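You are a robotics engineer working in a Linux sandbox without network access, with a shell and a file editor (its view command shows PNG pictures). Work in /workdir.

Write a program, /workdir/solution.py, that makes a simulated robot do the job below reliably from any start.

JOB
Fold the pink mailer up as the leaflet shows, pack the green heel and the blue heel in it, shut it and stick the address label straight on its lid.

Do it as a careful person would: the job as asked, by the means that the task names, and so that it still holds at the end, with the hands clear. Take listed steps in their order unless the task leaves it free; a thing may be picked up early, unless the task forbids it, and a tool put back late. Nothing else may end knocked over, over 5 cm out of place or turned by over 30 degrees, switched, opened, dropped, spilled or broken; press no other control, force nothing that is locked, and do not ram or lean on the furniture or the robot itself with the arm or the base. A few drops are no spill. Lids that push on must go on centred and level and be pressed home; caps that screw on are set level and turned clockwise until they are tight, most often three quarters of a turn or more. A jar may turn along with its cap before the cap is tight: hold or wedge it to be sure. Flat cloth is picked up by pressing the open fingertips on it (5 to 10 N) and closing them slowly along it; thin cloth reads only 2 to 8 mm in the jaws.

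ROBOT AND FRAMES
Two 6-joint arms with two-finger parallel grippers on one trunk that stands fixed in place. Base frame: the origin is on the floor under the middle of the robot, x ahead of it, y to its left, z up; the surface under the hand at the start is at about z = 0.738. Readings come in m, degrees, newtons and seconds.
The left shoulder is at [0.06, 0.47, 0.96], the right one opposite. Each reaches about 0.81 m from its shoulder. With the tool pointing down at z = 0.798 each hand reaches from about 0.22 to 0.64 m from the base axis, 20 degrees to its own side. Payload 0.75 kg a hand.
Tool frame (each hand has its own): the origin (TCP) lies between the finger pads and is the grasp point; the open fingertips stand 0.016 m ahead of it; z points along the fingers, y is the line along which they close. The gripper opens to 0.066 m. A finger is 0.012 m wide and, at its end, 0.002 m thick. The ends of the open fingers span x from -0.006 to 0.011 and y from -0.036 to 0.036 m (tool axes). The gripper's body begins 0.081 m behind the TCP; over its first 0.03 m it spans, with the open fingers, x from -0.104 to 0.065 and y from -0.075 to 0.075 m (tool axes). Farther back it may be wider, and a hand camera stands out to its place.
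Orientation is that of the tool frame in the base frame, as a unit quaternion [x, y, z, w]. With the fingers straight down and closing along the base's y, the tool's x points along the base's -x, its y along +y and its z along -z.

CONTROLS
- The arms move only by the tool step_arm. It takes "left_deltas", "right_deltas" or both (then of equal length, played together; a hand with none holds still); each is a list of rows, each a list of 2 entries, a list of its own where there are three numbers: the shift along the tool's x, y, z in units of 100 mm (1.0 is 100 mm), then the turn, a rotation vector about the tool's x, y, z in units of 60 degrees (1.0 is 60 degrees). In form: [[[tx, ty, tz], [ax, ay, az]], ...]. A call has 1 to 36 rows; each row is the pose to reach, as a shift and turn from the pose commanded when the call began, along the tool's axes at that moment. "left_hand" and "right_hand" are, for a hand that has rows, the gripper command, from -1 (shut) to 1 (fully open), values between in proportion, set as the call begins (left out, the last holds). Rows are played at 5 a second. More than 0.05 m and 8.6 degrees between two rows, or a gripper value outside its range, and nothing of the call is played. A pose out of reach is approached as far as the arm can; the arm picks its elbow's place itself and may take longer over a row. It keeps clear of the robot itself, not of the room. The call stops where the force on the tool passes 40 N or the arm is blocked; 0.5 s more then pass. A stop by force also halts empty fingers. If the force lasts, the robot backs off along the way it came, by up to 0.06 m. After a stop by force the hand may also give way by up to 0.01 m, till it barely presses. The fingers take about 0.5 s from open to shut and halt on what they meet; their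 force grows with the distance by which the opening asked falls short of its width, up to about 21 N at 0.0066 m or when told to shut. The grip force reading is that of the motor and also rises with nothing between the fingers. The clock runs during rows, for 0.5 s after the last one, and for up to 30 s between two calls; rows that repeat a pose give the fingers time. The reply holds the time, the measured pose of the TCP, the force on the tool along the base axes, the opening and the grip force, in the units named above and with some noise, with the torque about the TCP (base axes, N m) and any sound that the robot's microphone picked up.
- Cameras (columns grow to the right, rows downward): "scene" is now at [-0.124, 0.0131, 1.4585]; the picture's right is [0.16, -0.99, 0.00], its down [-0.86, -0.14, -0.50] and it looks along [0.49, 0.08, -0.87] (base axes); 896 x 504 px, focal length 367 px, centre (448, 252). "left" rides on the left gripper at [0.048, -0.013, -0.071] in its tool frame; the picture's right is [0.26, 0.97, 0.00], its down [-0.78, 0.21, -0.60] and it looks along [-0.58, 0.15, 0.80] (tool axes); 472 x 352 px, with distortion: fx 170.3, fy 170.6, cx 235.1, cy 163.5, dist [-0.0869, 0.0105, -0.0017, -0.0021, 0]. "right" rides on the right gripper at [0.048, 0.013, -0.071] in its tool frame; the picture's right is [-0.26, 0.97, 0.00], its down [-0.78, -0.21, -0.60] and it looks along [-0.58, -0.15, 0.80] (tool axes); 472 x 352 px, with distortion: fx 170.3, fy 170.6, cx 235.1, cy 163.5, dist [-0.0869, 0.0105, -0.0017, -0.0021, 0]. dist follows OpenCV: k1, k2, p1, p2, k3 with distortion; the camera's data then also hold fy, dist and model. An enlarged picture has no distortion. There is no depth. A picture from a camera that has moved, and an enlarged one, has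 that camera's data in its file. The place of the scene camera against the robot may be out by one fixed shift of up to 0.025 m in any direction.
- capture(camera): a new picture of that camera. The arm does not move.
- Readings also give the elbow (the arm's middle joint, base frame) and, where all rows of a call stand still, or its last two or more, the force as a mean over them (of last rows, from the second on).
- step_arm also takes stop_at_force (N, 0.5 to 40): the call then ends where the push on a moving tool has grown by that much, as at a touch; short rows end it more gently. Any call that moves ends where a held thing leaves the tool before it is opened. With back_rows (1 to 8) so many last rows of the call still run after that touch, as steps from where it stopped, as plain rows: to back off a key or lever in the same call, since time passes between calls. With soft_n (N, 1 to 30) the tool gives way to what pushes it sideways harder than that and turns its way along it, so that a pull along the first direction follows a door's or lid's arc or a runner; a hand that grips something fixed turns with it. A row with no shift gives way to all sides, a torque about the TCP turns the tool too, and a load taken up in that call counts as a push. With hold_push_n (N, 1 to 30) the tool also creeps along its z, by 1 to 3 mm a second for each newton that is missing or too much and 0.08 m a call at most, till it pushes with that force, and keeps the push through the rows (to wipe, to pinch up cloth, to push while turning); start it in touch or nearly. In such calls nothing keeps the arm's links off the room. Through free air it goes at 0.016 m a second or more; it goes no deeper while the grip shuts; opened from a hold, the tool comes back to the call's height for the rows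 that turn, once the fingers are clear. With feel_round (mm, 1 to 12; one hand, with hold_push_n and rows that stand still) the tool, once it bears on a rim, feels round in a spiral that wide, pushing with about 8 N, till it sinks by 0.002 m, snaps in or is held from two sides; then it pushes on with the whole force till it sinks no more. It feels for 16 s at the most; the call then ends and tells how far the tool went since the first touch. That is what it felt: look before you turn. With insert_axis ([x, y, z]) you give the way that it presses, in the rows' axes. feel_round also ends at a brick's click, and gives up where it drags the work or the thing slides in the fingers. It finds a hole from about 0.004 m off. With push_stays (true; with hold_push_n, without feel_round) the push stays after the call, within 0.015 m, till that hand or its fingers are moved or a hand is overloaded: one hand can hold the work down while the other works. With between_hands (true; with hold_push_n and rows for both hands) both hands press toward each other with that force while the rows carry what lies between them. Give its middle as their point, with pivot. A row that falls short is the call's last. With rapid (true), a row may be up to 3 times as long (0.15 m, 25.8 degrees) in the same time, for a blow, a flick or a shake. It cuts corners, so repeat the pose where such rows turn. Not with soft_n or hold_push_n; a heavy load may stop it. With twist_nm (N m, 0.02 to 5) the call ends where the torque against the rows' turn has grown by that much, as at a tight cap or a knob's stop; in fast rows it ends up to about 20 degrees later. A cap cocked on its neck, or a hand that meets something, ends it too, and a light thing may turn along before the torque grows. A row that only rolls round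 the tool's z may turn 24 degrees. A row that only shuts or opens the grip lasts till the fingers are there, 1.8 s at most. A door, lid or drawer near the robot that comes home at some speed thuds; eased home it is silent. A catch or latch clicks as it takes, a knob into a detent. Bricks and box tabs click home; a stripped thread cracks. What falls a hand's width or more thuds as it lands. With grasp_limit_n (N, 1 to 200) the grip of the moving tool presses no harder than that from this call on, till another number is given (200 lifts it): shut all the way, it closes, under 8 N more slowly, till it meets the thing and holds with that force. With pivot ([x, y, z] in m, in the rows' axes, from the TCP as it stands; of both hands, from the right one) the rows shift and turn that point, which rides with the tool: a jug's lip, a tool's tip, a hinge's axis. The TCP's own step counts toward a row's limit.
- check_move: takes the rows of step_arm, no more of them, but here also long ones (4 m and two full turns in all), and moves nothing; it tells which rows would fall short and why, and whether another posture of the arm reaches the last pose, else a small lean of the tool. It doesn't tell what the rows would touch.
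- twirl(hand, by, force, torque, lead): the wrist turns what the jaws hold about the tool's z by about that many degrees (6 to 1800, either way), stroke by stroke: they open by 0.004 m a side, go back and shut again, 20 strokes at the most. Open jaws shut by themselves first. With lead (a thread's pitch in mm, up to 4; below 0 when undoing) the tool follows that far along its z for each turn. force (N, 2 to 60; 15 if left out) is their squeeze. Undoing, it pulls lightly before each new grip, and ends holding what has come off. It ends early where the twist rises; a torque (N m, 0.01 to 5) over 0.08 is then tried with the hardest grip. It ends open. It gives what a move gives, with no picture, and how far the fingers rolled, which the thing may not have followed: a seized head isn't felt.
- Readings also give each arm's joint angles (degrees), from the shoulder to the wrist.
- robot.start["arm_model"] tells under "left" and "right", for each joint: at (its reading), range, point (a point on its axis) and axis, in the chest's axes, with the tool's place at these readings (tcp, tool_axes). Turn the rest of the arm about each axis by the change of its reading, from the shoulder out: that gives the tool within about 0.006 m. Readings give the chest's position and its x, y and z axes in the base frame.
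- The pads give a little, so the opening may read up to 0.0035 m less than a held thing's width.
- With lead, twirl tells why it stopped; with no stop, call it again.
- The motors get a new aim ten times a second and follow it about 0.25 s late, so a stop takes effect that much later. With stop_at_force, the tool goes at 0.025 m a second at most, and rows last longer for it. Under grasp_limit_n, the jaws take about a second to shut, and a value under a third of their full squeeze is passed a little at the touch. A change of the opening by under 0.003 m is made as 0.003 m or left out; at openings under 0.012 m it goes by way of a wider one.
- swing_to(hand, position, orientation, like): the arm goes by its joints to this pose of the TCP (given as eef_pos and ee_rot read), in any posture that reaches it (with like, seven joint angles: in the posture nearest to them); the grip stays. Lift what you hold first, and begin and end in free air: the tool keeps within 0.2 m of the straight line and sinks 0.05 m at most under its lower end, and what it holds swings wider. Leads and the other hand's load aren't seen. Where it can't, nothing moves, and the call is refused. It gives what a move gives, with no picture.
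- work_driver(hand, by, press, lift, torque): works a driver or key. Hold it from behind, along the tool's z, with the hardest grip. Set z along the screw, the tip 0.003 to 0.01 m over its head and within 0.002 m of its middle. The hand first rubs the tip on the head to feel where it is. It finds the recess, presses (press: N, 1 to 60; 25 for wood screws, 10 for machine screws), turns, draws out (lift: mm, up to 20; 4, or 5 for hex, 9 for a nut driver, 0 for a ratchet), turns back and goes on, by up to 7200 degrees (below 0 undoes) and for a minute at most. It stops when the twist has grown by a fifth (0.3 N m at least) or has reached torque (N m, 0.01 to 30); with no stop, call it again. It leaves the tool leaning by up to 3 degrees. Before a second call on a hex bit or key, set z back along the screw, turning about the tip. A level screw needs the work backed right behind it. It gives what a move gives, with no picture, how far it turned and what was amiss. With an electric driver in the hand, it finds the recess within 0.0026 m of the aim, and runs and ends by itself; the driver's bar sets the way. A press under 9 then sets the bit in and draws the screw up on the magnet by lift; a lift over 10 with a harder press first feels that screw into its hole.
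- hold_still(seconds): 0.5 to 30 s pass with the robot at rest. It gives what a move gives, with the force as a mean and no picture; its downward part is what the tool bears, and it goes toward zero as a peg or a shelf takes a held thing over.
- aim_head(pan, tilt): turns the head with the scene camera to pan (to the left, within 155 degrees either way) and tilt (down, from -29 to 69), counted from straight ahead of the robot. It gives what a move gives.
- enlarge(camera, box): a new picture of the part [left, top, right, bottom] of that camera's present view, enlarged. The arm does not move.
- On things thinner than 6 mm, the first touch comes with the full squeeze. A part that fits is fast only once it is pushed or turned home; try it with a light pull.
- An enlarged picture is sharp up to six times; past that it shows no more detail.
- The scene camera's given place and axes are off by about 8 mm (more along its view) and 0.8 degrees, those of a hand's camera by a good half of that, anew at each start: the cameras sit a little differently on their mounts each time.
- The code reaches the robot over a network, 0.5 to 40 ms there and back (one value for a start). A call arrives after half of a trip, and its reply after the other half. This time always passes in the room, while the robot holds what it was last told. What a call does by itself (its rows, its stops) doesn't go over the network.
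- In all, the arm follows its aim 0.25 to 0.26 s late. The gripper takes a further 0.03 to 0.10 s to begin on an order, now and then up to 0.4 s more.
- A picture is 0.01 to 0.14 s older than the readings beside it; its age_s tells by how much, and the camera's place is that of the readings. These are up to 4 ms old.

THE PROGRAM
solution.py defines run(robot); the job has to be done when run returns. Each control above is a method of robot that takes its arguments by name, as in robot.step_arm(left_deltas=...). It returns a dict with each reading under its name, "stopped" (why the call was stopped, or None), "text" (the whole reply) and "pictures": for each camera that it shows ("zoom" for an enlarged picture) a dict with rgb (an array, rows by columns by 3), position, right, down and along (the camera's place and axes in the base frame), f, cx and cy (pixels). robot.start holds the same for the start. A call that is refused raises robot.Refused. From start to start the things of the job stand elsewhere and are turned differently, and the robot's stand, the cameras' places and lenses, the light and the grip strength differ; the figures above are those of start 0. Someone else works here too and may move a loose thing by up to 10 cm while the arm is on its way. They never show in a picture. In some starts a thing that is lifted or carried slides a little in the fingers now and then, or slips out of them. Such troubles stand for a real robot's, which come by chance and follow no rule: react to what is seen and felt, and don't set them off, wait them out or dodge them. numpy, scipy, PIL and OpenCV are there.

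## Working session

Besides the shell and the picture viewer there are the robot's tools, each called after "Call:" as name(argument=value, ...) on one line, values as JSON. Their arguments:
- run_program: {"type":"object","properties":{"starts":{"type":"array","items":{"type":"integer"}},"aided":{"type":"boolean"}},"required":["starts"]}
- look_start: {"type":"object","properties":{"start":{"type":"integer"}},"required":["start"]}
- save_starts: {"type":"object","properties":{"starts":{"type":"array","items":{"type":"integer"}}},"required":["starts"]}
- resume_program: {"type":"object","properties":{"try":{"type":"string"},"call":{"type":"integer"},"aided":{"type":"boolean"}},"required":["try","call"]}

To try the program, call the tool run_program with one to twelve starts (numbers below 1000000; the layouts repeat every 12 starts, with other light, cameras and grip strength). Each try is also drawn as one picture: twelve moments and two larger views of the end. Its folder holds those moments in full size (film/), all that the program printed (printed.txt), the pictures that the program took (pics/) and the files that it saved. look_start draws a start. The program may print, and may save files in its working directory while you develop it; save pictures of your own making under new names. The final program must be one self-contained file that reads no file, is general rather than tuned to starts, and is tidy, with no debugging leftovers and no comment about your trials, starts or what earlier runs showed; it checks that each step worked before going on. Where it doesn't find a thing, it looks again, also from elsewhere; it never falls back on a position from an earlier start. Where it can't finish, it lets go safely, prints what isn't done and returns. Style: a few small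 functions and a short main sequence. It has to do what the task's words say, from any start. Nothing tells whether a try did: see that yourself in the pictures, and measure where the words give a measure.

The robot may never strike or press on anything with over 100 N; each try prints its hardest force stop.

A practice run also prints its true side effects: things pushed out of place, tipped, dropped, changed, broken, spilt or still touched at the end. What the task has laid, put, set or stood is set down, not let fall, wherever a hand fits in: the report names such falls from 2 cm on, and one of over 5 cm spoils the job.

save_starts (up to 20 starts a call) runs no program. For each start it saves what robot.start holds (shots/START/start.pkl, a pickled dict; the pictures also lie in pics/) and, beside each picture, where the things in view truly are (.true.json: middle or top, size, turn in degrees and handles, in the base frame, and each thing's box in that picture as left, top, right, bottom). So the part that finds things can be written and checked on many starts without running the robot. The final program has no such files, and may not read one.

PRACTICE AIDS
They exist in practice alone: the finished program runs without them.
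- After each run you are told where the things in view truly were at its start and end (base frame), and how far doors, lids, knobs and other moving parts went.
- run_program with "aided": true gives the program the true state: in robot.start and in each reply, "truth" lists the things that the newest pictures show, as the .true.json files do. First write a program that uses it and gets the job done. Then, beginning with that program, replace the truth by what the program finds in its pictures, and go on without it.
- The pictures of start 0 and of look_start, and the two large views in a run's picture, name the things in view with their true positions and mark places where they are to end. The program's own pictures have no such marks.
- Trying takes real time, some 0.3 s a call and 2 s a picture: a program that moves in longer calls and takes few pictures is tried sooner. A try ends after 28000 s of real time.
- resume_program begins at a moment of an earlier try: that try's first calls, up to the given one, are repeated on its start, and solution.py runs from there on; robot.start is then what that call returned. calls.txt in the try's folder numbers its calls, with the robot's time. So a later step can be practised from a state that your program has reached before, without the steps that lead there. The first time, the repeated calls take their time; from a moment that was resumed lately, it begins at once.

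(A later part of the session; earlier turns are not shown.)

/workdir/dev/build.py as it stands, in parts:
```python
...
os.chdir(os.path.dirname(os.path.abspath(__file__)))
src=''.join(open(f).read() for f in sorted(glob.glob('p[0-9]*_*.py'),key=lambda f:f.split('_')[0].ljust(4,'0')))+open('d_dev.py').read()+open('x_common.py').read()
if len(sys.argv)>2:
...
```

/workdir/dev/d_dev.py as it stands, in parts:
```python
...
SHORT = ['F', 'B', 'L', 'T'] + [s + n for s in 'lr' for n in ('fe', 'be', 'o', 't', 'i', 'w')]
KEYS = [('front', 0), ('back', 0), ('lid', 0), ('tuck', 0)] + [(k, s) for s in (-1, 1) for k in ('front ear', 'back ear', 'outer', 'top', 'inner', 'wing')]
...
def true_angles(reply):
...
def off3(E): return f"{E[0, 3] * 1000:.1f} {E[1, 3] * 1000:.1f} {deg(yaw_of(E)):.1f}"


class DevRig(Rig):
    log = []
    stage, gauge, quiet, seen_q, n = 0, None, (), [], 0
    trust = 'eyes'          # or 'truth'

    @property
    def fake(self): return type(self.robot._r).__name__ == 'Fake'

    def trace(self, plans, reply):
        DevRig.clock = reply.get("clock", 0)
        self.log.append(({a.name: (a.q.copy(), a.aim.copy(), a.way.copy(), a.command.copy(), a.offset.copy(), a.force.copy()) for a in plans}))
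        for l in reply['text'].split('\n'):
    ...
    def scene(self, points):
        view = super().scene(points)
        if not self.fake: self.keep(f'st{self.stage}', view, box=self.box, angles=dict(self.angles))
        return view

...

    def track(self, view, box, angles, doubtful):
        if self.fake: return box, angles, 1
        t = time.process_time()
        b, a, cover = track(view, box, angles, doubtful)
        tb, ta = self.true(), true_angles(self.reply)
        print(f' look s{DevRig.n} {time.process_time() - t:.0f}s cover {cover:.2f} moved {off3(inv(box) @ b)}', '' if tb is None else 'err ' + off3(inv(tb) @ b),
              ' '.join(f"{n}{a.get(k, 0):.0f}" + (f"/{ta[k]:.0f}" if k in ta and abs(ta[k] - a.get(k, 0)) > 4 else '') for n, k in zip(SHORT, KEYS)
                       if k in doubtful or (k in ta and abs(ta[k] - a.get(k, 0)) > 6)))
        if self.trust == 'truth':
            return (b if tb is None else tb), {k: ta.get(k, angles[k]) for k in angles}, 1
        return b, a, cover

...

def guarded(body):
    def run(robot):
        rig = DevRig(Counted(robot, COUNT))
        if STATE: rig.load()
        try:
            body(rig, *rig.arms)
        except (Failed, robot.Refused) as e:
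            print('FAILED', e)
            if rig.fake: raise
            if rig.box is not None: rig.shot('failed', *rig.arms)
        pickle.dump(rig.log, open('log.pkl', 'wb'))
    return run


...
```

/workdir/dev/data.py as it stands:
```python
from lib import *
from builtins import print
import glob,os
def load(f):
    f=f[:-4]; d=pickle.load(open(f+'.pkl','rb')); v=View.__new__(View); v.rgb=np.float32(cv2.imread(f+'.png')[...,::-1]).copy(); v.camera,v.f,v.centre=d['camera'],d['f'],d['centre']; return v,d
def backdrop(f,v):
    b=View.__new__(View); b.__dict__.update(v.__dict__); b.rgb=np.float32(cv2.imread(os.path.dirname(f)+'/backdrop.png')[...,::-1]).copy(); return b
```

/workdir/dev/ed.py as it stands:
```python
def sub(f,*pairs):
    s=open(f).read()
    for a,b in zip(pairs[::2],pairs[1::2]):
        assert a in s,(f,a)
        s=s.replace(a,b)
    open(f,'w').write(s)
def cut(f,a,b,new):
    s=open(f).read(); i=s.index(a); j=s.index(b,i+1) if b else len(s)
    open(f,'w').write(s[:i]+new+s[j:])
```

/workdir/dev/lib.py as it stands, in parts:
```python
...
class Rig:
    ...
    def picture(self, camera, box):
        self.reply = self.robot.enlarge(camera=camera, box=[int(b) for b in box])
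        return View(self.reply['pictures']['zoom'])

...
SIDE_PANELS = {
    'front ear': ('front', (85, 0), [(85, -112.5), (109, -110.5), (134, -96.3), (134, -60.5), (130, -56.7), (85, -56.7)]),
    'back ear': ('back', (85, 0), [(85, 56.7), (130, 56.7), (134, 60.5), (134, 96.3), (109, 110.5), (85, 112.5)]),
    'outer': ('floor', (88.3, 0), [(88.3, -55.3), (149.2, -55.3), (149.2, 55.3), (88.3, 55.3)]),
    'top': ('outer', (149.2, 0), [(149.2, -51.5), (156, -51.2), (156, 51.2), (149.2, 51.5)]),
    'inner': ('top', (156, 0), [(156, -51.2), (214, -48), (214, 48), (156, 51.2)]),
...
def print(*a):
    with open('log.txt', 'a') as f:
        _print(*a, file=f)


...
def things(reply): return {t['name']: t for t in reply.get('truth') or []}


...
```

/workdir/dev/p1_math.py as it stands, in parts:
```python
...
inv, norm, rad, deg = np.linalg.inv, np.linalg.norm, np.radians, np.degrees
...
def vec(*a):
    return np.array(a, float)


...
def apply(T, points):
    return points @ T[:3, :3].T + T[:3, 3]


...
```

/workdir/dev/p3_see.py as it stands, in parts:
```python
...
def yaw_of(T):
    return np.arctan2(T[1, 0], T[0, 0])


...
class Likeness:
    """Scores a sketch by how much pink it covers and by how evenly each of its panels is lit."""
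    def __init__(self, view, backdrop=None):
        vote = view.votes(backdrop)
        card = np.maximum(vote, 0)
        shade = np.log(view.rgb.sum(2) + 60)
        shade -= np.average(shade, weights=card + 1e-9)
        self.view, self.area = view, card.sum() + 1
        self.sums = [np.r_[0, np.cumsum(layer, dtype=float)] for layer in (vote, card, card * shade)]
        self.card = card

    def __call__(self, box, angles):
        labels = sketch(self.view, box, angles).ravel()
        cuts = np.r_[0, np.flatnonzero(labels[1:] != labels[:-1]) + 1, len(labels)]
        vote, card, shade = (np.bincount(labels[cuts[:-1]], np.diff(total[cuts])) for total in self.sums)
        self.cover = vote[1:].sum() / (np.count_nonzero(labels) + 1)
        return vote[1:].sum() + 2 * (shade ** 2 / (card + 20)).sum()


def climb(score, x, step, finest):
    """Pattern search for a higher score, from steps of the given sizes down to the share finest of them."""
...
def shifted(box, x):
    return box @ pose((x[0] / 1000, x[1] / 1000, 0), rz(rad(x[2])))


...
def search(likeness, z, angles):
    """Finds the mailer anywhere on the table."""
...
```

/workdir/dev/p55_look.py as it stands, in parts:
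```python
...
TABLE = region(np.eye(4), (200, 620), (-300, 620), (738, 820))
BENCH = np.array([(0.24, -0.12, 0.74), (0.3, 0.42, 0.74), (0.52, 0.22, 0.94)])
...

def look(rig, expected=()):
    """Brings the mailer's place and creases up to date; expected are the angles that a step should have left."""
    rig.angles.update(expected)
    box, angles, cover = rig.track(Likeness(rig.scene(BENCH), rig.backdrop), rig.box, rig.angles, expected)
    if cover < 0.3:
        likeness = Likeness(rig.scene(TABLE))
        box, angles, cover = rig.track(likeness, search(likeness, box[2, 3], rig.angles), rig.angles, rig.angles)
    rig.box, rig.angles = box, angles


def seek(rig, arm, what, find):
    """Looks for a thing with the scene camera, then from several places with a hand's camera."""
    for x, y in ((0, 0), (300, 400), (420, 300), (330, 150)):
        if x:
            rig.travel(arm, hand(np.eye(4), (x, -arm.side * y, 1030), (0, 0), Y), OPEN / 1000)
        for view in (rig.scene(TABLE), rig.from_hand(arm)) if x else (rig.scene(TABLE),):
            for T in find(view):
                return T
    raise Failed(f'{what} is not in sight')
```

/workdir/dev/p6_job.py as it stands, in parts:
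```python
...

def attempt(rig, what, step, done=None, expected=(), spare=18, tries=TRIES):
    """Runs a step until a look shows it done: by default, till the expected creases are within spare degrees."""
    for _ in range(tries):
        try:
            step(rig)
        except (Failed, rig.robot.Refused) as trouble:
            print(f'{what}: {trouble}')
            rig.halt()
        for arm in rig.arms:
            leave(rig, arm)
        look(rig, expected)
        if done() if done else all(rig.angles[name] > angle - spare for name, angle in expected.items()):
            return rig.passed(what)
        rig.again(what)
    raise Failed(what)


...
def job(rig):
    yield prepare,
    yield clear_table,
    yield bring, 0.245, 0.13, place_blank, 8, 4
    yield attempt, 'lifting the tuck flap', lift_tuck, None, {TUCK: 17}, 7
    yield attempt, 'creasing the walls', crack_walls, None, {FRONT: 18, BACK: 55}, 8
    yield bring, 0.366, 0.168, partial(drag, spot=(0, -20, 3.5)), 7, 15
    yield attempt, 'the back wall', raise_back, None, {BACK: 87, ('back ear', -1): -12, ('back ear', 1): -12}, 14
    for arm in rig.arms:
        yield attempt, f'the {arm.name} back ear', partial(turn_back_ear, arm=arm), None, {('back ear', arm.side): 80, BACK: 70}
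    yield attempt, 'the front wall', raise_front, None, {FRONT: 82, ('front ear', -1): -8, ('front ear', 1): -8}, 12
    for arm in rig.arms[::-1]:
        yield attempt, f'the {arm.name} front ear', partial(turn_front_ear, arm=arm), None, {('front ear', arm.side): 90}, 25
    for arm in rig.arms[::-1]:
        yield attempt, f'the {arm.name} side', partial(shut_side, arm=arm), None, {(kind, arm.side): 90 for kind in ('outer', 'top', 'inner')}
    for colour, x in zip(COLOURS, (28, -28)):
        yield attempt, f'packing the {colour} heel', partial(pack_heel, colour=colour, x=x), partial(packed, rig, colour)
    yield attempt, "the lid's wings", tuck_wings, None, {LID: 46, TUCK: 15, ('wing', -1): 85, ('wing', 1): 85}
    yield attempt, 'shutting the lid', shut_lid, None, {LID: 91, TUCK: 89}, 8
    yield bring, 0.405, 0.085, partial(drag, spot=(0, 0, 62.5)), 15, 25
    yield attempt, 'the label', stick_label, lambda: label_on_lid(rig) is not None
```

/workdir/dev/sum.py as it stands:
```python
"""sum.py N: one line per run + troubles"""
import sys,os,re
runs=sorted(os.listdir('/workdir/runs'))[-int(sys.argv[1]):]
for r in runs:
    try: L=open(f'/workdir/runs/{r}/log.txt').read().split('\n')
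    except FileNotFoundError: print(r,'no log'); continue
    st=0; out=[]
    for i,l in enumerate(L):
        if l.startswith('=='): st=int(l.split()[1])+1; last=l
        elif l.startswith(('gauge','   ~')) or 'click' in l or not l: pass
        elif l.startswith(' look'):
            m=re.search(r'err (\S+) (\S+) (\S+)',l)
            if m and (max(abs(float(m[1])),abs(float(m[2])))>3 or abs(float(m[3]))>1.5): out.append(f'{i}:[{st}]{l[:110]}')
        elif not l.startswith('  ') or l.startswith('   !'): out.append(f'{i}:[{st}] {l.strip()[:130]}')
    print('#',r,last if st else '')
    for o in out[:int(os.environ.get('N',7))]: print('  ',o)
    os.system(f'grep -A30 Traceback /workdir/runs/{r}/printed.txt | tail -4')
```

```bash
cd /workdir/dev; cat > /tmp/a.py <<'E'
import sys; sys.path.insert(0,'/workdir/dev')
from data import *
import json
r='/workdir/runs/089_start2'
seen=set()
for f in sorted(glob.glob(r+'/pics/*.json')):
    if 'true' in f: continue
    j=json.load(open(f))
    if j['position'][2]>1.3:
        k=str((j['position'],j['along'],j['right']))
        if k not in seen: seen.add(k); print(f[-16:],k)
b=np.float32(cv2.imread(r+'/backdrop.png',0))
for f in sorted(glob.glob(r+'/s*.pkl'))[5:]:
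    v,d=load(f)
    if v.rgb.shape[:2]==b.shape and abs(v.f-load(r+'/s005_st0.pkl')[0].f)<1:
        g=np.float32(cv2.imread(f[:-4]+'.png',0)); t=things(d).get('pink mailer')
        print(f[-13:-4],np.round(cv2.phaseCorrelate(b[:60,250:800],g[:60,250:800])[0],1), (apply(inv(d['true'])@d['gauge'],vec(*t['centre']))*1000), end=' | ')
E
cd /tmp; python3 a.py
```

```text
s/000_scene.json ([-0.1142, -0.0021, 1.4669], [0.5765, -0.0125, -0.817], [-0.0217, -0.9998, 0.0])
s/005_scene.json ([-0.116, 0.0161, 1.4665], [0.5644, 0.0998, -0.8194], [0.1741, -0.9847, 0.0])
cs/006_zoom.json ([-0.116, 0.0161, 1.4665], [0.5644, 0.0998, -0.8194], [0.1742, -0.9847, 0.0])
cs/007_zoom.json ([-0.116, 0.0161, 1.4665], [0.5644, 0.0999, -0.8194], [0.1742, -0.9847, 0.0])
cs/103_zoom.json ([-0.116, 0.0161, 1.4665], [0.5644, 0.0999, -0.8194], [0.1743, -0.9847, 0.0])
cs/222_zoom.json ([-0.116, 0.016, 1.4665], [0.5644, 0.0999, -0.8194], [0.1742, -0.9847, 0.0])
cs/405_zoom.json ([-0.1162, 0.0161, 1.4665], [0.5646, 0.0999, -0.8193], [0.1742, -0.9847, 0.0])
cs/449_zoom.json ([-0.1163, 0.0159, 1.4665], [0.5646, 0.1, -0.8193], [0.1743, -0.9847, -0.0001])
/s010_st1 [0. 0.] [ 0.2 -0.3  1.5] | /s013_st1 [ 0. -0.] [ 0.2 -0.3  1.5] | /s014_st2 [0. 0.] [0.2 0.1 1.5] | /s015_st2 [ 0. -0.] [0.1 0.1 1.5] | /s016_st3 [-0. -0.] [-0.1  0.1  1.5] | /s017_st4 [ 0.  -0.1] [-0.1  0.   2.5] | /s018_st4 [-0.1 -0. ] [ 0.1 -0.1  1.5] | /s019_st4 [ 0.  -0.1] [-0.3 -0.   1.5] | /s020_st4 [ 0.  -0.1] [-0.2  0.   1.5] | /s021_st4 [ 0. -0.] [-0.1 -0.1  1.5] | /s022_st5 [-0. -0.] [-0.2 -0.   1.5] | /s023_st6 [ 0.1 -0.1] [ 0.3 -0.4  1.5] | /s024_st7 [ 0. -0.] [-0.   0.4  1.5] | /s025_st8 [ 0.1 -0.1] [0.3 0.3 1.5] | /s026_st9 [ 0. -0.] [-0.1 -0.4  1.5] | s027_st10 [ 0.  -0.1] [-0.4 -0.1  1.5] | s028_st11 [0. 0.] [0.4 0.1 1.5] | s029_st11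 [ 0. -0.] [ 0.3 -0.1  1.5] | s030_st12 [-0.1 -0. ] [ 0.1 -0.1  1.5] | s031_st12 [-0. -0.] [-0.3  0.   1.5] | s036_st13 [-0.  -0.1] [-0.3 -0.   1.5] | s040_st14 [0. 0.] [0.1 0.1 1.5] | s042_st15 [0.  0.1] [-0.1 -0.1  1.5] | s043_st15 [0. 0.] [-0.   0.3  1.5] | s044_st16 [-0.  0.] [-0.3 -0.3  1.5] | s045_st17 [0. 0.] [0.  0.  1.5] | s049_st18 [ 0. -0.] [-0.   0.   1.5] | [ WARN:0@1.255] global loadsave.cpp:275 findDecoder imread_('/workdir/runs/089_start2/state_1.png'): can't open/read file: check file path/integrity
Traceback (most recent call last):
  File "/tmp/a.py", line 14, in <module>
    v,d=load(f)
        ~~~~^^^
  File "/workdir/dev/data.py", line 5, in load
    f=f[:-4]; d=pickle.load(open(f+'.pkl','rb')); v=View.__new__(View); v.rgb=np.float32(cv2.imread(f+'.png')[...,::-1]).copy(); v.camera,v.f,v.centre=d['camera'],d['f'],d['centre']; return v,d
                                                                                         ~~~~~~~~~~~~~~~~~~~~^^^^^^^^^^
TypeError: 'NoneType' object is not subscriptable
```

```bash
cd /workdir/dev; python3 - <<'E'
from ed import *
sub('p3_see.py',"for layer in (vote, card, card * shade)]","for layer in (vote, card, card * shade)]",
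"self.cover = vote[1:].sum() / (np.count_nonzero(labels) + 1)","self.cover = card[1:].sum() / ((2 * card - vote)[1:].sum() + 1)")
cut('p3_see.py',"def track(",None,'''def track(likeness, box, angles, expected):
    """Fits the mailer's place and creases to a picture. The creases with an expected angle are tried at every angle."""
    hoped = angles | expected
    names = [name for name in hoped if name in expected or name[1] == 0]
    prior = vec(*map(hoped.get, names))

    def state(x):
        return shifted(box, x), angles | dict(zip(names, x[3:]))

    def score(x):
        return likeness(*state(x)) - 1e-4 * likeness.area * abs(x[3:] - prior).sum()

    def fit(creases):
        x = np.r_[climb(lambda x: score(np.r_[x, creases]), np.zeros(3), vec(16, 16, 6), 0.2)[0], creases]
        for _ in range(2):
            for k in (3 + names.index(name) for name in expected):
                x = max((np.r_[x[:k], a, x[k + 1:]] for a in (x[k], *range(-16, 125, 8))), key=score)
            x = climb(score, x, np.r_[2, 2, 1, np.full(len(names), 6)], 0.2)[0]
        return x
    found = state(max(map(fit, (prior, [angles.get(name, 0) for name in names])), key=score))
    likeness(*found)
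    return *found, likeness.cover
''')
cut('p55_look.py',"def look(","def seek(",'''def look(rig, expected={}):
    """Brings the mailer's place and creases up to date; expected are the angles that a step should have left."""
    found = rig.track(Likeness(rig.scene(BENCH), rig.backdrop), rig.box, rig.angles, expected)
    if found[2] < 0.7:
        likeness = Likeness(rig.scene(TABLE))
        elsewhere = search(likeness, rig.box[2, 3], rig.angles | expected)
        found = max(found, rig.track(likeness, elsewhere, rig.angles, expected), key=lambda fit: fit[2])
    rig.box, rig.angles, _ = found


''')
sub('p6_job.py',"expected=(), spare","expected={}, spare",
"""for kind in ('outer', 'top', 'inner')}
""","""for kind in ('outer', 'top', 'inner')}
        rig.angles.update({(kind, arm.side): 90 for kind in list(SIDE_PANELS)[:5] if rig.angles.get(('inner', arm.side), 0) > 70})
""")
E
python3 build.py e1.py; cat > t6.py <<'E'
"""t6.py glob: re-runs the tracker on saved looks"""
from data import *
import sys,re
for r in sorted(glob.glob('/workdir/runs/'+sys.argv[1])):
    out=[]; cov=[]; errs=[]
    for l in open(r+'/log.txt'):
        if l.startswith(' look'):
            f=glob.glob(r+'/s%03d_*.pkl'%int(l.split()[1][1:]))[0]; v,d=load(f); b=backdrop(f,v)
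            if d['true'] is None or b.rgb.shape!=v.rgb.shape or v.f<900: continue
            ta=true_angles(d); exp=d.get('expected') or {}
            B,A,c=track(Likeness(v,b),d['box'],d['angles'],exp); E=inv(d['true'])@B; cov.append(c); errs.append((*E[:2,3]*1000,deg(yaw_of(E))))
            bad=[f'{n}{A[k]:.0f}/{ta[k]:.0f}' for n,k in zip(SHORT,KEYS) if k in exp and k in ta and abs(A[k]-ta[k])>7]
            if abs(E[:2,3]).max()>.0025 or bad: out.append(f"{f.split('/')[-1][:-4]} {off3(E)} {' '.join(bad)}")
    if errs: print(r.split('/')[-1],'cover>%.2f'%min(cov),'mean',np.mean(errs,0),'sd',np.std(errs,0),' | '.join(out[:6]))
E
sed -i 's/view, box=self.box, angles=dict(self.angles))\r\?$/view, box=self.box, angles=dict(self.angles), expected=self.expected)/' d_dev.py
python3 - <<'E'
from ed import *
sub('d_dev.py',"    trust = 'eyes' ","    expected = {}\n    trust = 'eyes' ","def guarded(body):","_look = look\n\n\ndef look(rig, expected={}):\n    DevRig.expected = expected\n    _look(rig, expected)\n\n\ndef guarded(body):")
E
python3 build.py e1.py; python3 t6.py '08[5-9]*'
```

```text
085_start11 cover>0.90 mean [ 0.3 -0.1 -0. ] sd [0.7 1.4 0.3] s008_st4 1.5 -2.7 -0.8  | s012_st4 -0.3 2.6 -0.5  | s013_st4 0.2 2.6 -0.2 
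086_start11 cover>0.68 mean [ 0.6  5.7 -0. ] sd [ 2.  11.3  0.4] s017_st16 1.0 3.2 -0.9  | s018_st16 5.2 28.9 -0.1  | s020_st16 4.9 34.8 0.3 
087_start11 cover>0.77 mean [-0.2 -0.   0. ] sd [0.  1.  0.2] 
088_start11 cover>0.93 mean [-0.4 -0.3  0.2] sd [0. 0. 0.] 
089_start0 cover>0.92 mean [-0.7 -0.8 -0.2] sd [0.7 2.  0.5] s021_st4 -0.7 -6.4 -0.3  | s023_st5 -2.6 -3.2 -1.4  | s024_st5 -1.9 -3.0 -1.1 
089_start1 cover>0.93 mean [-0.4 -0.   0.1] sd [0.7 0.7 0.2] 
089_start2 cover>0.87 mean [-1.1 -0.4 -0. ] sd [1.1 1.4 0.3] s030_st12 2.8 0.0 -0.6  | s036_st13 -2.6 -3.1 -0.4  | s040_st14 -3.2 -3.5 -0.1  | s043_st15 -2.4 -3.4 0.4 
```

Call:
run_program(starts=[12,13,9,4], aided=true)

```text
start 12: the program ran to its end; ended at 1177 s after 647 calls; force stops 0; side effects: none; picture: runs/090_start12/film.png
truly, at the start (base frame, m): pink mailer middle [0.304, 0.075, 0.739], turned -66.0 degrees; green heel middle [0.401, 0.393, 0.747], turned 170.0 degrees; pink mailer inside top [0.308, 0.076, 0.741], turned -66.0 degrees; blue heel middle [0.52, 0.429, 0.747], turned -83.0 degrees; address label middle [0.539, -0.195, 0.813], turned -77.0 degrees; pink mailer right outer wall middle [0.352, -0.034, 0.739], turned to -0.0 degrees (shut 90.0, open 0.0); pink mailer right wall top middle [0.366, -0.065, 0.739], turned to 0.0 degrees (shut 90.0, open 0.0); pink mailer right inner wall middle [0.38, -0.096, 0.739], turned to 0.0 degrees (shut 90.0, open 0.0); pink mailer right front ear middle [0.272, -0.058, 0.739], turned to -0.0 degrees (shut 90.0, open 0.0); pink mailer right back ear middle [0.424, 0.009, 0.739], turned to 0.0 degrees (shut 90.0, open 0.0); pink mailer left lid wing middle [0.418, 0.233, 0.739], turned to 0.0 degrees (shut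 90.0, open 0.0); pink mailer left back ear middle [0.336, 0.208, 0.739], turned to 0.0 degrees (shut 90.0, open 0.0); pink mailer front wall middle [0.227, 0.041, 0.739], turned to 0.0 degrees (shut 90.0, open 0.0); pink mailer back wall middle [0.382, 0.109, 0.739], turned to -0.0 degrees (shut 90.0, open 0.0); pink mailer left inner wall middle [0.229, 0.245, 0.739], turned to 0.0 degrees (shut 90.0, open 0.0); pink mailer right lid wing middle [0.498, 0.052, 0.739], turned to 0.0 degrees (shut 90.0, open 0.0)
truly, at the end (base frame, m): pink mailer middle [0.41, 0.077, 0.739], turned -89.0 degrees; green heel middle [0.397, 0.051, 0.75], turned 0.0 degrees; pink mailer inside top [0.414, 0.077, 0.741], turned -89.0 degrees; blue heel middle [0.397, 0.11, 0.75], turned -179.0 degrees; address label middle [0.539, -0.195, 0.813], turned -77.0 degrees; pink mailer left wall top middle [0.408, 0.162, 0.8], turned to 88.2 degrees (shut 90.0, open 0.0); pink mailer right wall top middle [0.411, -0.008, 0.801], turned to 84.6 degrees (shut 90.0, open 0.0); pink mailer right front ear middle [0.381, -0.009, 0.769], turned to 89.5 degrees (shut 90.0, open 0.0); pink mailer left outer wall middle [0.408, 0.165, 0.77], turned to 89.5 degrees (shut 90.0, open 0.0); pink mailer left lid wing middle [0.41, 0.154, 0.776], turned to 89.0 degrees (shut 90.0, open 0.0); pink mailer left inner wall middle [0.409, 0.158, 0.77], turned to 91.1 degrees (shut 90.0, open 0.0); pink mailer right outer wall middle [0.411, -0.012, 0.77], turned to 89.6 degrees (shut 90.0, open 0.0); pink mailer left back ear middle [0.438, 0.162, 0.768], turned to 89.5 degrees (shut 90.0, open 0.0); pink mailer right inner wall middle [0.411, -0.005, 0.771], turned to 94.7 degrees (shut 90.0, open 0.0);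 pink mailer right lid wing middle [0.412, -0.001, 0.775], turned to 89.0 degrees (shut 90.0, open 0.0); pink mailer right back ear middle [0.441, -0.008, 0.768], turned to 89.5 degrees (shut 90.0, open 0.0)
truly, parts that move: pink mailer right outer wall turns from 90 (shut) to 0 (open) degrees: -0 at the start, -5.2 to 90.4 on the way, 89.6 at the end; pink mailer right wall top turns from 90 (shut) to 0 (open) degrees: 0 at the start, -0.4 to 90.2 on the way, 84.6 at the end; pink mailer right inner wall turns from 90 (shut) to 0 (open) degrees: 0 at the start, 0 to 110.4 on the way, 94.7 at the end; pink mailer right front ear turns from 90 (shut) to 0 (open) degrees: -0 at the start, -28 to 172 on the way, 89.5 at the end; pink mailer right back ear turns from 90 (shut) to 0 (open) degrees: 0 at the start, -27.8 to 158.1 on the way, 89.5 at the end; pink mailer left lid wing turns from 90 (shut) to 0 (open) degrees: 0 at the start, 0 to 94.1 on the way, 89 at the end; pink mailer left back ear turns from 90 (shut) to 0 (open) degrees: 0 at the start, -27.8 to 160.4 on the way, 89.5 at the end; pink mailer front wall turns from 90 (shut) to 0 (open) degrees: 0 at the start, 0 to 148.9 on the way, 89.3 at the end

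start 13: the program ran to its end; ended at 1141 s after 627 calls; force stops 0; side effects: none; picture: runs/090_start13/film.png
truly, at the start (base frame, m): pink mailer middle [0.28, 0.078, 0.738], turned -79.0 degrees; green heel middle [0.448, 0.291, 0.746], turned 17.0 degrees; pink mailer inside top [0.284, 0.079, 0.739], turned -79.0 degrees; blue heel middle [0.368, 0.299, 0.746], turned -74.0 degrees; address label middle [0.425, -0.22, 0.812], turned -77.0 degrees; pink mailer right back ear middle [0.382, -0.013, 0.738], turned to 0.0 degrees (shut 90.0, open 0.0); pink mailer right outer wall middle [0.302, -0.039, 0.738], turned to -0.0 degrees (shut 90.0, open 0.0); pink mailer right wall top middle [0.309, -0.072, 0.738], turned to 0.0 degrees (shut 90.0, open 0.0); pink mailer right inner wall middle [0.315, -0.105, 0.738], turned to 0.0 degrees (shut 90.0, open 0.0); pink mailer right lid wing middle [0.464, 0.012, 0.738], turned to 0.0 degrees (shut 90.0, open 0.0); pink mailer right front ear middle [0.219, -0.044, 0.738], turned to -0.0 degrees (shut 90.0, open 0.0); pink mailer back wall middle [0.363, 0.094, 0.738], turned to -0.0 degrees (shut 90.0, open 0.0); pink mailer left lid wing middle [0.426, 0.207, 0.738], turned to 0.0 degrees (shut 90.0, open 0.0); label feeder middle [0.472, -0.209, 0.774], turned -77.0 degrees; pink mailer left inner wall middle [0.245, 0.261, 0.738], turned to 0.0 degrees (shut 90.0, open 0.0); pink mailer left back ear middle [0.342, 0.201, 0.738], turned to 0.0 degrees (shut 90.0, open 0.0)
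truly, at the end (base frame, m): pink mailer middle [0.407, 0.074, 0.738], turned -90.0 degrees; green heel middle [0.397, 0.047, 0.749], turned 3.0 degrees; pink mailer inside top [0.411, 0.074, 0.739], turned -90.0 degrees; blue heel middle [0.394, 0.107, 0.749], turned -178.0 degrees; address label middle [0.401, 0.061, 0.798], turned -90.0 degrees; pink mailer left wall top middle [0.407, 0.159, 0.799], turned to 88.4 degrees (shut 90.0, open 0.0); pink mailer right wall top middle [0.408, -0.011, 0.799], turned to 84.3 degrees (shut 90.0, open 0.0); pink mailer right front ear middle [0.377, -0.012, 0.767], turned to 89.5 degrees (shut 90.0, open 0.0); pink mailer left outer wall middle [0.407, 0.162, 0.769], turned to 89.5 degrees (shut 90.0, open 0.0); pink mailer left front ear middle [0.376, 0.159, 0.767], turned to 89.5 degrees (shut 90.0, open 0.0); pink mailer left lid wing middle [0.408, 0.151, 0.774], turned to 89.0 degrees (shut 90.0, open 0.0); pink mailer left inner wall middle [0.407, 0.155, 0.769], turned to 91.0 degrees (shut 90.0, open 0.0); pink mailer right outer wall middle [0.408, -0.015, 0.769], turned to 89.6 degrees (shut 90.0, open 0.0); pink mailer left back ear middle [0.436, 0.159, 0.767], turned to 89.5 degrees (shut 90.0, open 0.0); pink mailer right inner wall middle [0.408, -0.008, 0.77], turned to 95.0 degrees (shut 90.0, open 0.0); pink mailer right lid wing middle [0.409, -0.004, 0.774], turned to 89.0 degrees (shut 90.0, open 0.0)
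truly, parts that move: pink mailer right back ear turns from 90 (shut) to 0 (open) degrees: 0 at the start, -25.6 to 157.8 on the way, 89.5 at the end; pink mailer right outer wall turns from 90 (shut) to 0 (open) degrees: -0 at the start, -3.2 to 90.5 on the way, 89.6 at the end; pink mailer right wall top turns from 90 (shut) to 0 (open) degrees: 0 at the start, -0.4 to 90.7 on the way, 84.3 at the end; pink mailer right inner wall turns from 90 (shut) to 0 (open) degrees: 0 at the start, 0 to 110.7 on the way, 95 at the end; pink mailer right lid wing turns from 90 (shut) to 0 (open) degrees: 0 at the start, -0.4 to 94.9 on the way, 89 at the end; pink mailer right front ear turns from 90 (shut) to 0 (open) degrees: -0 at the start, -27.4 to 172 on the way, 89.5 at the end; pink mailer back wall turns from 90 (shut) to 0 (open) degrees: -0 at the start, -0 to 147.2 on the way, 91.1 at the end; pink mailer left lid wing turns from 90 (shut) to 0 (open) degrees: 0 at the start, 0 to 94.3 on the way, 89 at the end

start 9: the program ran to its end; ended at 1087 s after 590 calls; force stops 0; side effects: none; picture: runs/090_start9/film.png
truly, at the start (base frame, m): pink mailer middle [0.273, 0.095, 0.748], turned -54.0 degrees; green heel middle [0.329, 0.494, 0.756], turned 84.0 degrees; pink mailer inside top [0.276, 0.098, 0.749], turned -54.0 degrees; blue heel middle [0.386, 0.374, 0.756], turned 122.0 degrees; address label middle [0.488, -0.182, 0.822], turned -100.0 degrees; pink mailer right outer wall middle [0.343, -0.001, 0.748], turned to -0.0 degrees (shut 90.0, open 0.0); pink mailer right wall top middle [0.363, -0.028, 0.748], turned to 0.0 degrees (shut 90.0, open 0.0); pink mailer right inner wall middle [0.382, -0.055, 0.748],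 turned to 0.0 degrees (shut 90.0, open 0.0); pink mailer right back ear middle [0.404, 0.056, 0.748], turned to 0.0 degrees (shut 90.0, open 0.0); pink mailer right front ear middle [0.27, -0.041, 0.748], turned to -0.0 degrees (shut 90.0, open 0.0); pink mailer back wall middle [0.342, 0.145, 0.748], turned to -0.0 degrees (shut 90.0, open 0.0); pink mailer front wall middle [0.205, 0.046, 0.748], turned to 0.0 degrees (shut 90.0, open 0.0); pink mailer right lid wing middle [0.467, 0.114, 0.748], turned to 0.0 degrees (shut 90.0, open 0.0); pink mailer lid middle [0.409, 0.194, 0.748], turned to -0.0 degrees (shut 90.0, open 0.0); label feeder middle [0.535, -0.191, 0.784], turned -100.0 degrees; pink mailer left outer wall middle [0.203, 0.192, 0.748], turned to -0.0 degrees (shut 90.0, open 0.0)
truly, at the end (base frame, m): pink mailer middle [0.412, 0.078, 0.748], turned -93.0 degrees; green heel middle [0.403, 0.05, 0.759], turned -4.0 degrees; pink mailer inside top [0.416, 0.078, 0.749], turned -93.0 degrees; blue heel middle [0.404, 0.112, 0.759], turned -3.0 degrees; address label middle [0.406, 0.069, 0.808], turned -93.0 degrees; pink mailer left wall top middle [0.417, 0.163, 0.809], turned to 87.7 degrees (shut 90.0, open 0.0); pink mailer right wall top middle [0.407, -0.007, 0.809], turned to 85.5 degrees (shut 90.0, open 0.0); pink mailer right front ear middle [0.376, -0.005, 0.777], turned to 89.5 degrees (shut 90.0, open 0.0); pink mailer left front ear middle [0.387, 0.165, 0.777], turned to 89.5 degrees (shut 90.0, open 0.0); pink mailer left outer wall middle [0.417, 0.167, 0.779], turned to 89.5 degrees (shut 90.0, open 0.0); pink mailer right outer wall middle [0.407, -0.01, 0.779], turned to 89.6 degrees (shut 90.0, open 0.0); pink mailer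 left lid wing middle [0.418, 0.156, 0.784], turned to 89.0 degrees (shut 90.0, open 0.0); pink mailer left inner wall middle [0.417, 0.16, 0.779], turned to 91.6 degrees (shut 90.0, open 0.0); pink mailer right inner wall middle [0.407, -0.003, 0.779], turned to 93.8 degrees (shut 90.0, open 0.0); pink mailer right lid wing middle [0.408, 0.001, 0.784], turned to 89.0 degrees (shut 90.0, open 0.0); pink mailer left back ear middle [0.447, 0.162, 0.776], turned to 89.5 degrees (shut 90.0, open 0.0)
truly, parts that move: pink mailer right outer wall turns from 90 (shut) to 0 (open) degrees: -0 at the start, -3.4 to 90.5 on the way, 89.6 at the end; pink mailer right wall top turns from 90 (shut) to 0 (open) degrees: 0 at the start, -0.4 to 88.7 on the way, 85.5 at the end; pink mailer right inner wall turns from 90 (shut) to 0 (open) degrees: 0 at the start, 0 to 110 on the way, 93.8 at the end; pink mailer right back ear turns from 90 (shut) to 0 (open) degrees: 0 at the start, -25.2 to 156.9 on the way, 89.5 at the end; pink mailer right front ear turns from 90 (shut) to 0 (open) degrees: -0 at the start, -31.4 to 172 on the way, 89.5 at the end; pink mailer back wall turns from 90 (shut) to 0 (open) degrees: -0 at the start, -0 to 147.1 on the way, 91 at the end; pink mailer front wall turns from 90 (shut) to 0 (open) degrees: 0 at the start, 0 to 149.7 on the way, 89.3 at the end; pink mailer right lid wing turns from 90 (shut) to 0 (open) degrees: 0 at the start, 0 to 96.4 on the way, 89 at the end

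start 4: the program ran to its end; ended at 1083 s after 580 calls; force stops 0; side effects: none; picture: runs/090_start4/film.png
truly, at the start (base frame, m): pink mailer middle [0.317, 0.14, 0.74], turned -85.0 degrees; green heel middle [0.278, 0.424, 0.748], turned -126.0 degrees; pink mailer inside top [0.321, 0.14, 0.741], turned -85.0 degrees; blue heel middle [0.441, 0.366, 0.748], turned -170.0 degrees; address label middle [0.427, -0.138, 0.814], turned -90.0 degrees; pink mailer right front ear middle [0.244, 0.025, 0.74], turned to -0.0 degrees (shut 90.0, open 0.0); pink mailer right outer wall middle [0.328, 0.022, 0.74], turned to -0.0 degrees (shut 90.0, open 0.0); pink mailer right wall top middle [0.331, -0.012, 0.74], turned to 0.0 degrees (shut 90.0, open 0.0); pink mailer right inner wall middle [0.334, -0.045, 0.74], turned to 0.0 degrees (shut 90.0, open 0.0); pink mailer front wall middle [0.234, 0.133, 0.74], turned to 0.0 degrees (shut 90.0, open 0.0); pink mailer right back ear middle [0.41, 0.039, 0.74], turned to 0.0 degrees (shut 90.0, open 0.0); pink mailer back wall middle [0.402, 0.147, 0.74], turned to -0.0 degrees (shut 90.0, open 0.0); pink mailer left front ear middle [0.225, 0.241, 0.74], turned to -0.0 degrees (shut 90.0, open 0.0); pink mailer right lid wing middle [0.493, 0.056, 0.74], turned to 0.0 degrees (shut 90.0, open 0.0); pink mailer left outer wall middle [0.307, 0.259, 0.74], turned to -0.0 degrees (shut 90.0, open 0.0); pink mailer lid middle [0.484, 0.155, 0.74], turned to -0.0 degrees (shut 90.0, open 0.0)
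truly, at the end (base frame, m): pink mailer middle [0.333, 0.019, 0.74], turned -8.0 degrees; green heel middle [0.375, 0.039, 0.751], turned -98.0 degrees; pink mailer inside top [0.334, 0.023, 0.741], turned -8.0 degrees; blue heel middle [0.311, 0.047, 0.751], turned 84.0 degrees; address label middle [0.427, -0.138, 0.814], turned -90.0 degrees; pink mailer tuck flap middle [0.332, 0.009, 0.891], turned to 83.2 degrees (shut 90.0, open 0.0); pink mailer front wall middle [0.326, -0.035, 0.77], turned to 89.6 degrees (shut 90.0, open 0.0); pink mailer lid middle [0.338, 0.054, 0.85], turned to 22.9 degrees (shut 90.0, open 0.0); pink mailer right lid wing middle [0.426, 0.026, 0.843], turned to 52.0 degrees (shut 90.0, open 0.0); pink mailer back wall middle [0.341, 0.073, 0.771], turned to 89.1 degrees (shut 90.0, open 0.0); label feeder middle [0.475, -0.138, 0.776], turned -90.0 degrees; pink mailer left lid wing middle [0.246, 0.05, 0.843], turned to 51.0 degrees (shut 90.0, open 0.0); pink mailer right wall top middle [0.418, 0.008, 0.801], turned to 86.2 degrees (shut 90.0, open 0.0); pink mailer right front ear middle [0.414, -0.022, 0.769], turned to 89.5 degrees (shut 90.0, open 0.0); pink mailer left wall top middle [0.249, 0.03, 0.801], turned to 90.7 degrees (shut 90.0, open 0.0); pink mailer left front ear middle [0.245, 0.0, 0.769], turned to 89.5 degrees (shut 90.0, open 0.0)
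truly, parts that move: pink mailer right front ear turns from 90 (shut) to 0 (open) degrees: -0 at the start, -28.3 to 172 on the way, 89.5 at the end; pink mailer right outer wall turns from 90 (shut) to 0 (open) degrees: -0 at the start, -32 to 90.5 on the way, 89.5 at the end; pink mailer right wall top turns from 90 (shut) to 0 (open) degrees: 0 at the start, -0.1 to 93.4 on the way, 86.2 at the end; pink mailer right inner wall turns from 90 (shut) to 0 (open) degrees: 0 at the start, -0.3 to 110.4 on the way, 93.1 at the end; pink mailer front wall turns from 90 (shut) to 0 (open) degrees: 0 at the start, 0 to 148.9 on the way, 89.6 at the end; pink mailer right back ear turns from 90 (shut) to 0 (open) degrees: 0 at the start, -25.4 to 161.2 on the way, 89.5 at the end; pink mailer back wall turns from 90 (shut) to 0 (open) degrees: -0 at the start, -0 to 147.3 on the way, 89.1 at the end; pink mailer left front ear turns from 90 (shut) to 0 (open) degrees: -0 at the start, -28.3 to 172 on the way, 89.5 at the end
```

```bash
cd /workdir/dev; python3 sum.py 4
```

```text
# 090_start12 == 18 placing the mailer ok, call 556, t 1020
   125:[13] ! stopped in row 4 (left hand): the held thing left the tool; the commanded pose is now the measured one
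   129:[13] look s30 1s cover 0.98 moved -2.5 2.0 -0.5 err -0.9 -3.1 0.0 lbe83/90 lo90 lt89 li90
   134:[14] look s33 0s cover 0.95 moved 0.0 0.0 0.0 err -1.0 -3.1 -0.0 T13/4
   155:[16] look s40 1s cover 0.87 moved 0.5 -13.0 -3.0 err -1.1 -3.6 -0.3 L46 T15/4 lw90 rw90
   187:[19] AGAIN the label
   204:[19] AGAIN the label
   205:[19] FAILED the label
# 090_start13 == 19 the label ok, call 627, t 1140
   107:[12] ! stopped in row 4 (right hand): the held thing left the tool; the commanded pose is now the measured one
   129:[13] ! stopped in row 4 (left hand): the held thing left the tool; the commanded pose is now the measured one
   133:[13] look s35 1s cover 0.96 moved -1.0 -0.5 0.0 err -0.6 -4.0 0.3 lo90 lt89 li90
   138:[14] look s38 0s cover 0.92 moved 0.0 0.0 0.0 err -0.8 -4.0 0.2 T14/6
   160:[16] look s45 1s cover 0.73 moved 0.5 -26.5 -2.8 err -0.1 -4.5 -0.3 L46 T8 lw92/88 rw88
# 090_start4 == 16 the lid's wings ok, call 536, t 988
   46:[4] look s23 0s cover 0.98 moved 3.5 52.5 1.0 err -3.5 3.5 1.5 B72 T25/14 ro0/-11 rt0/14
   111:[12] ! stopped in row 4 (right hand): the held thing left the tool; the commanded pose is now the measured one
   179:[17] AGAIN shutting the lid
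   189:[17] AGAIN shutting the lid
   190:[17] FAILED shutting the lid
# 090_start9 == 19 the label ok, call 590, t 1087
   125:[13] look s30 1s cover 0.98 moved -1.0 0.5 0.0 err 0.6 -3.3 -0.1 lbe80/90 lo90 lt90 li90
   130:[14] look s33 0s cover 0.97 moved 0.0 -0.0 0.0 err 0.5 -3.3 -0.1 T14/4
```

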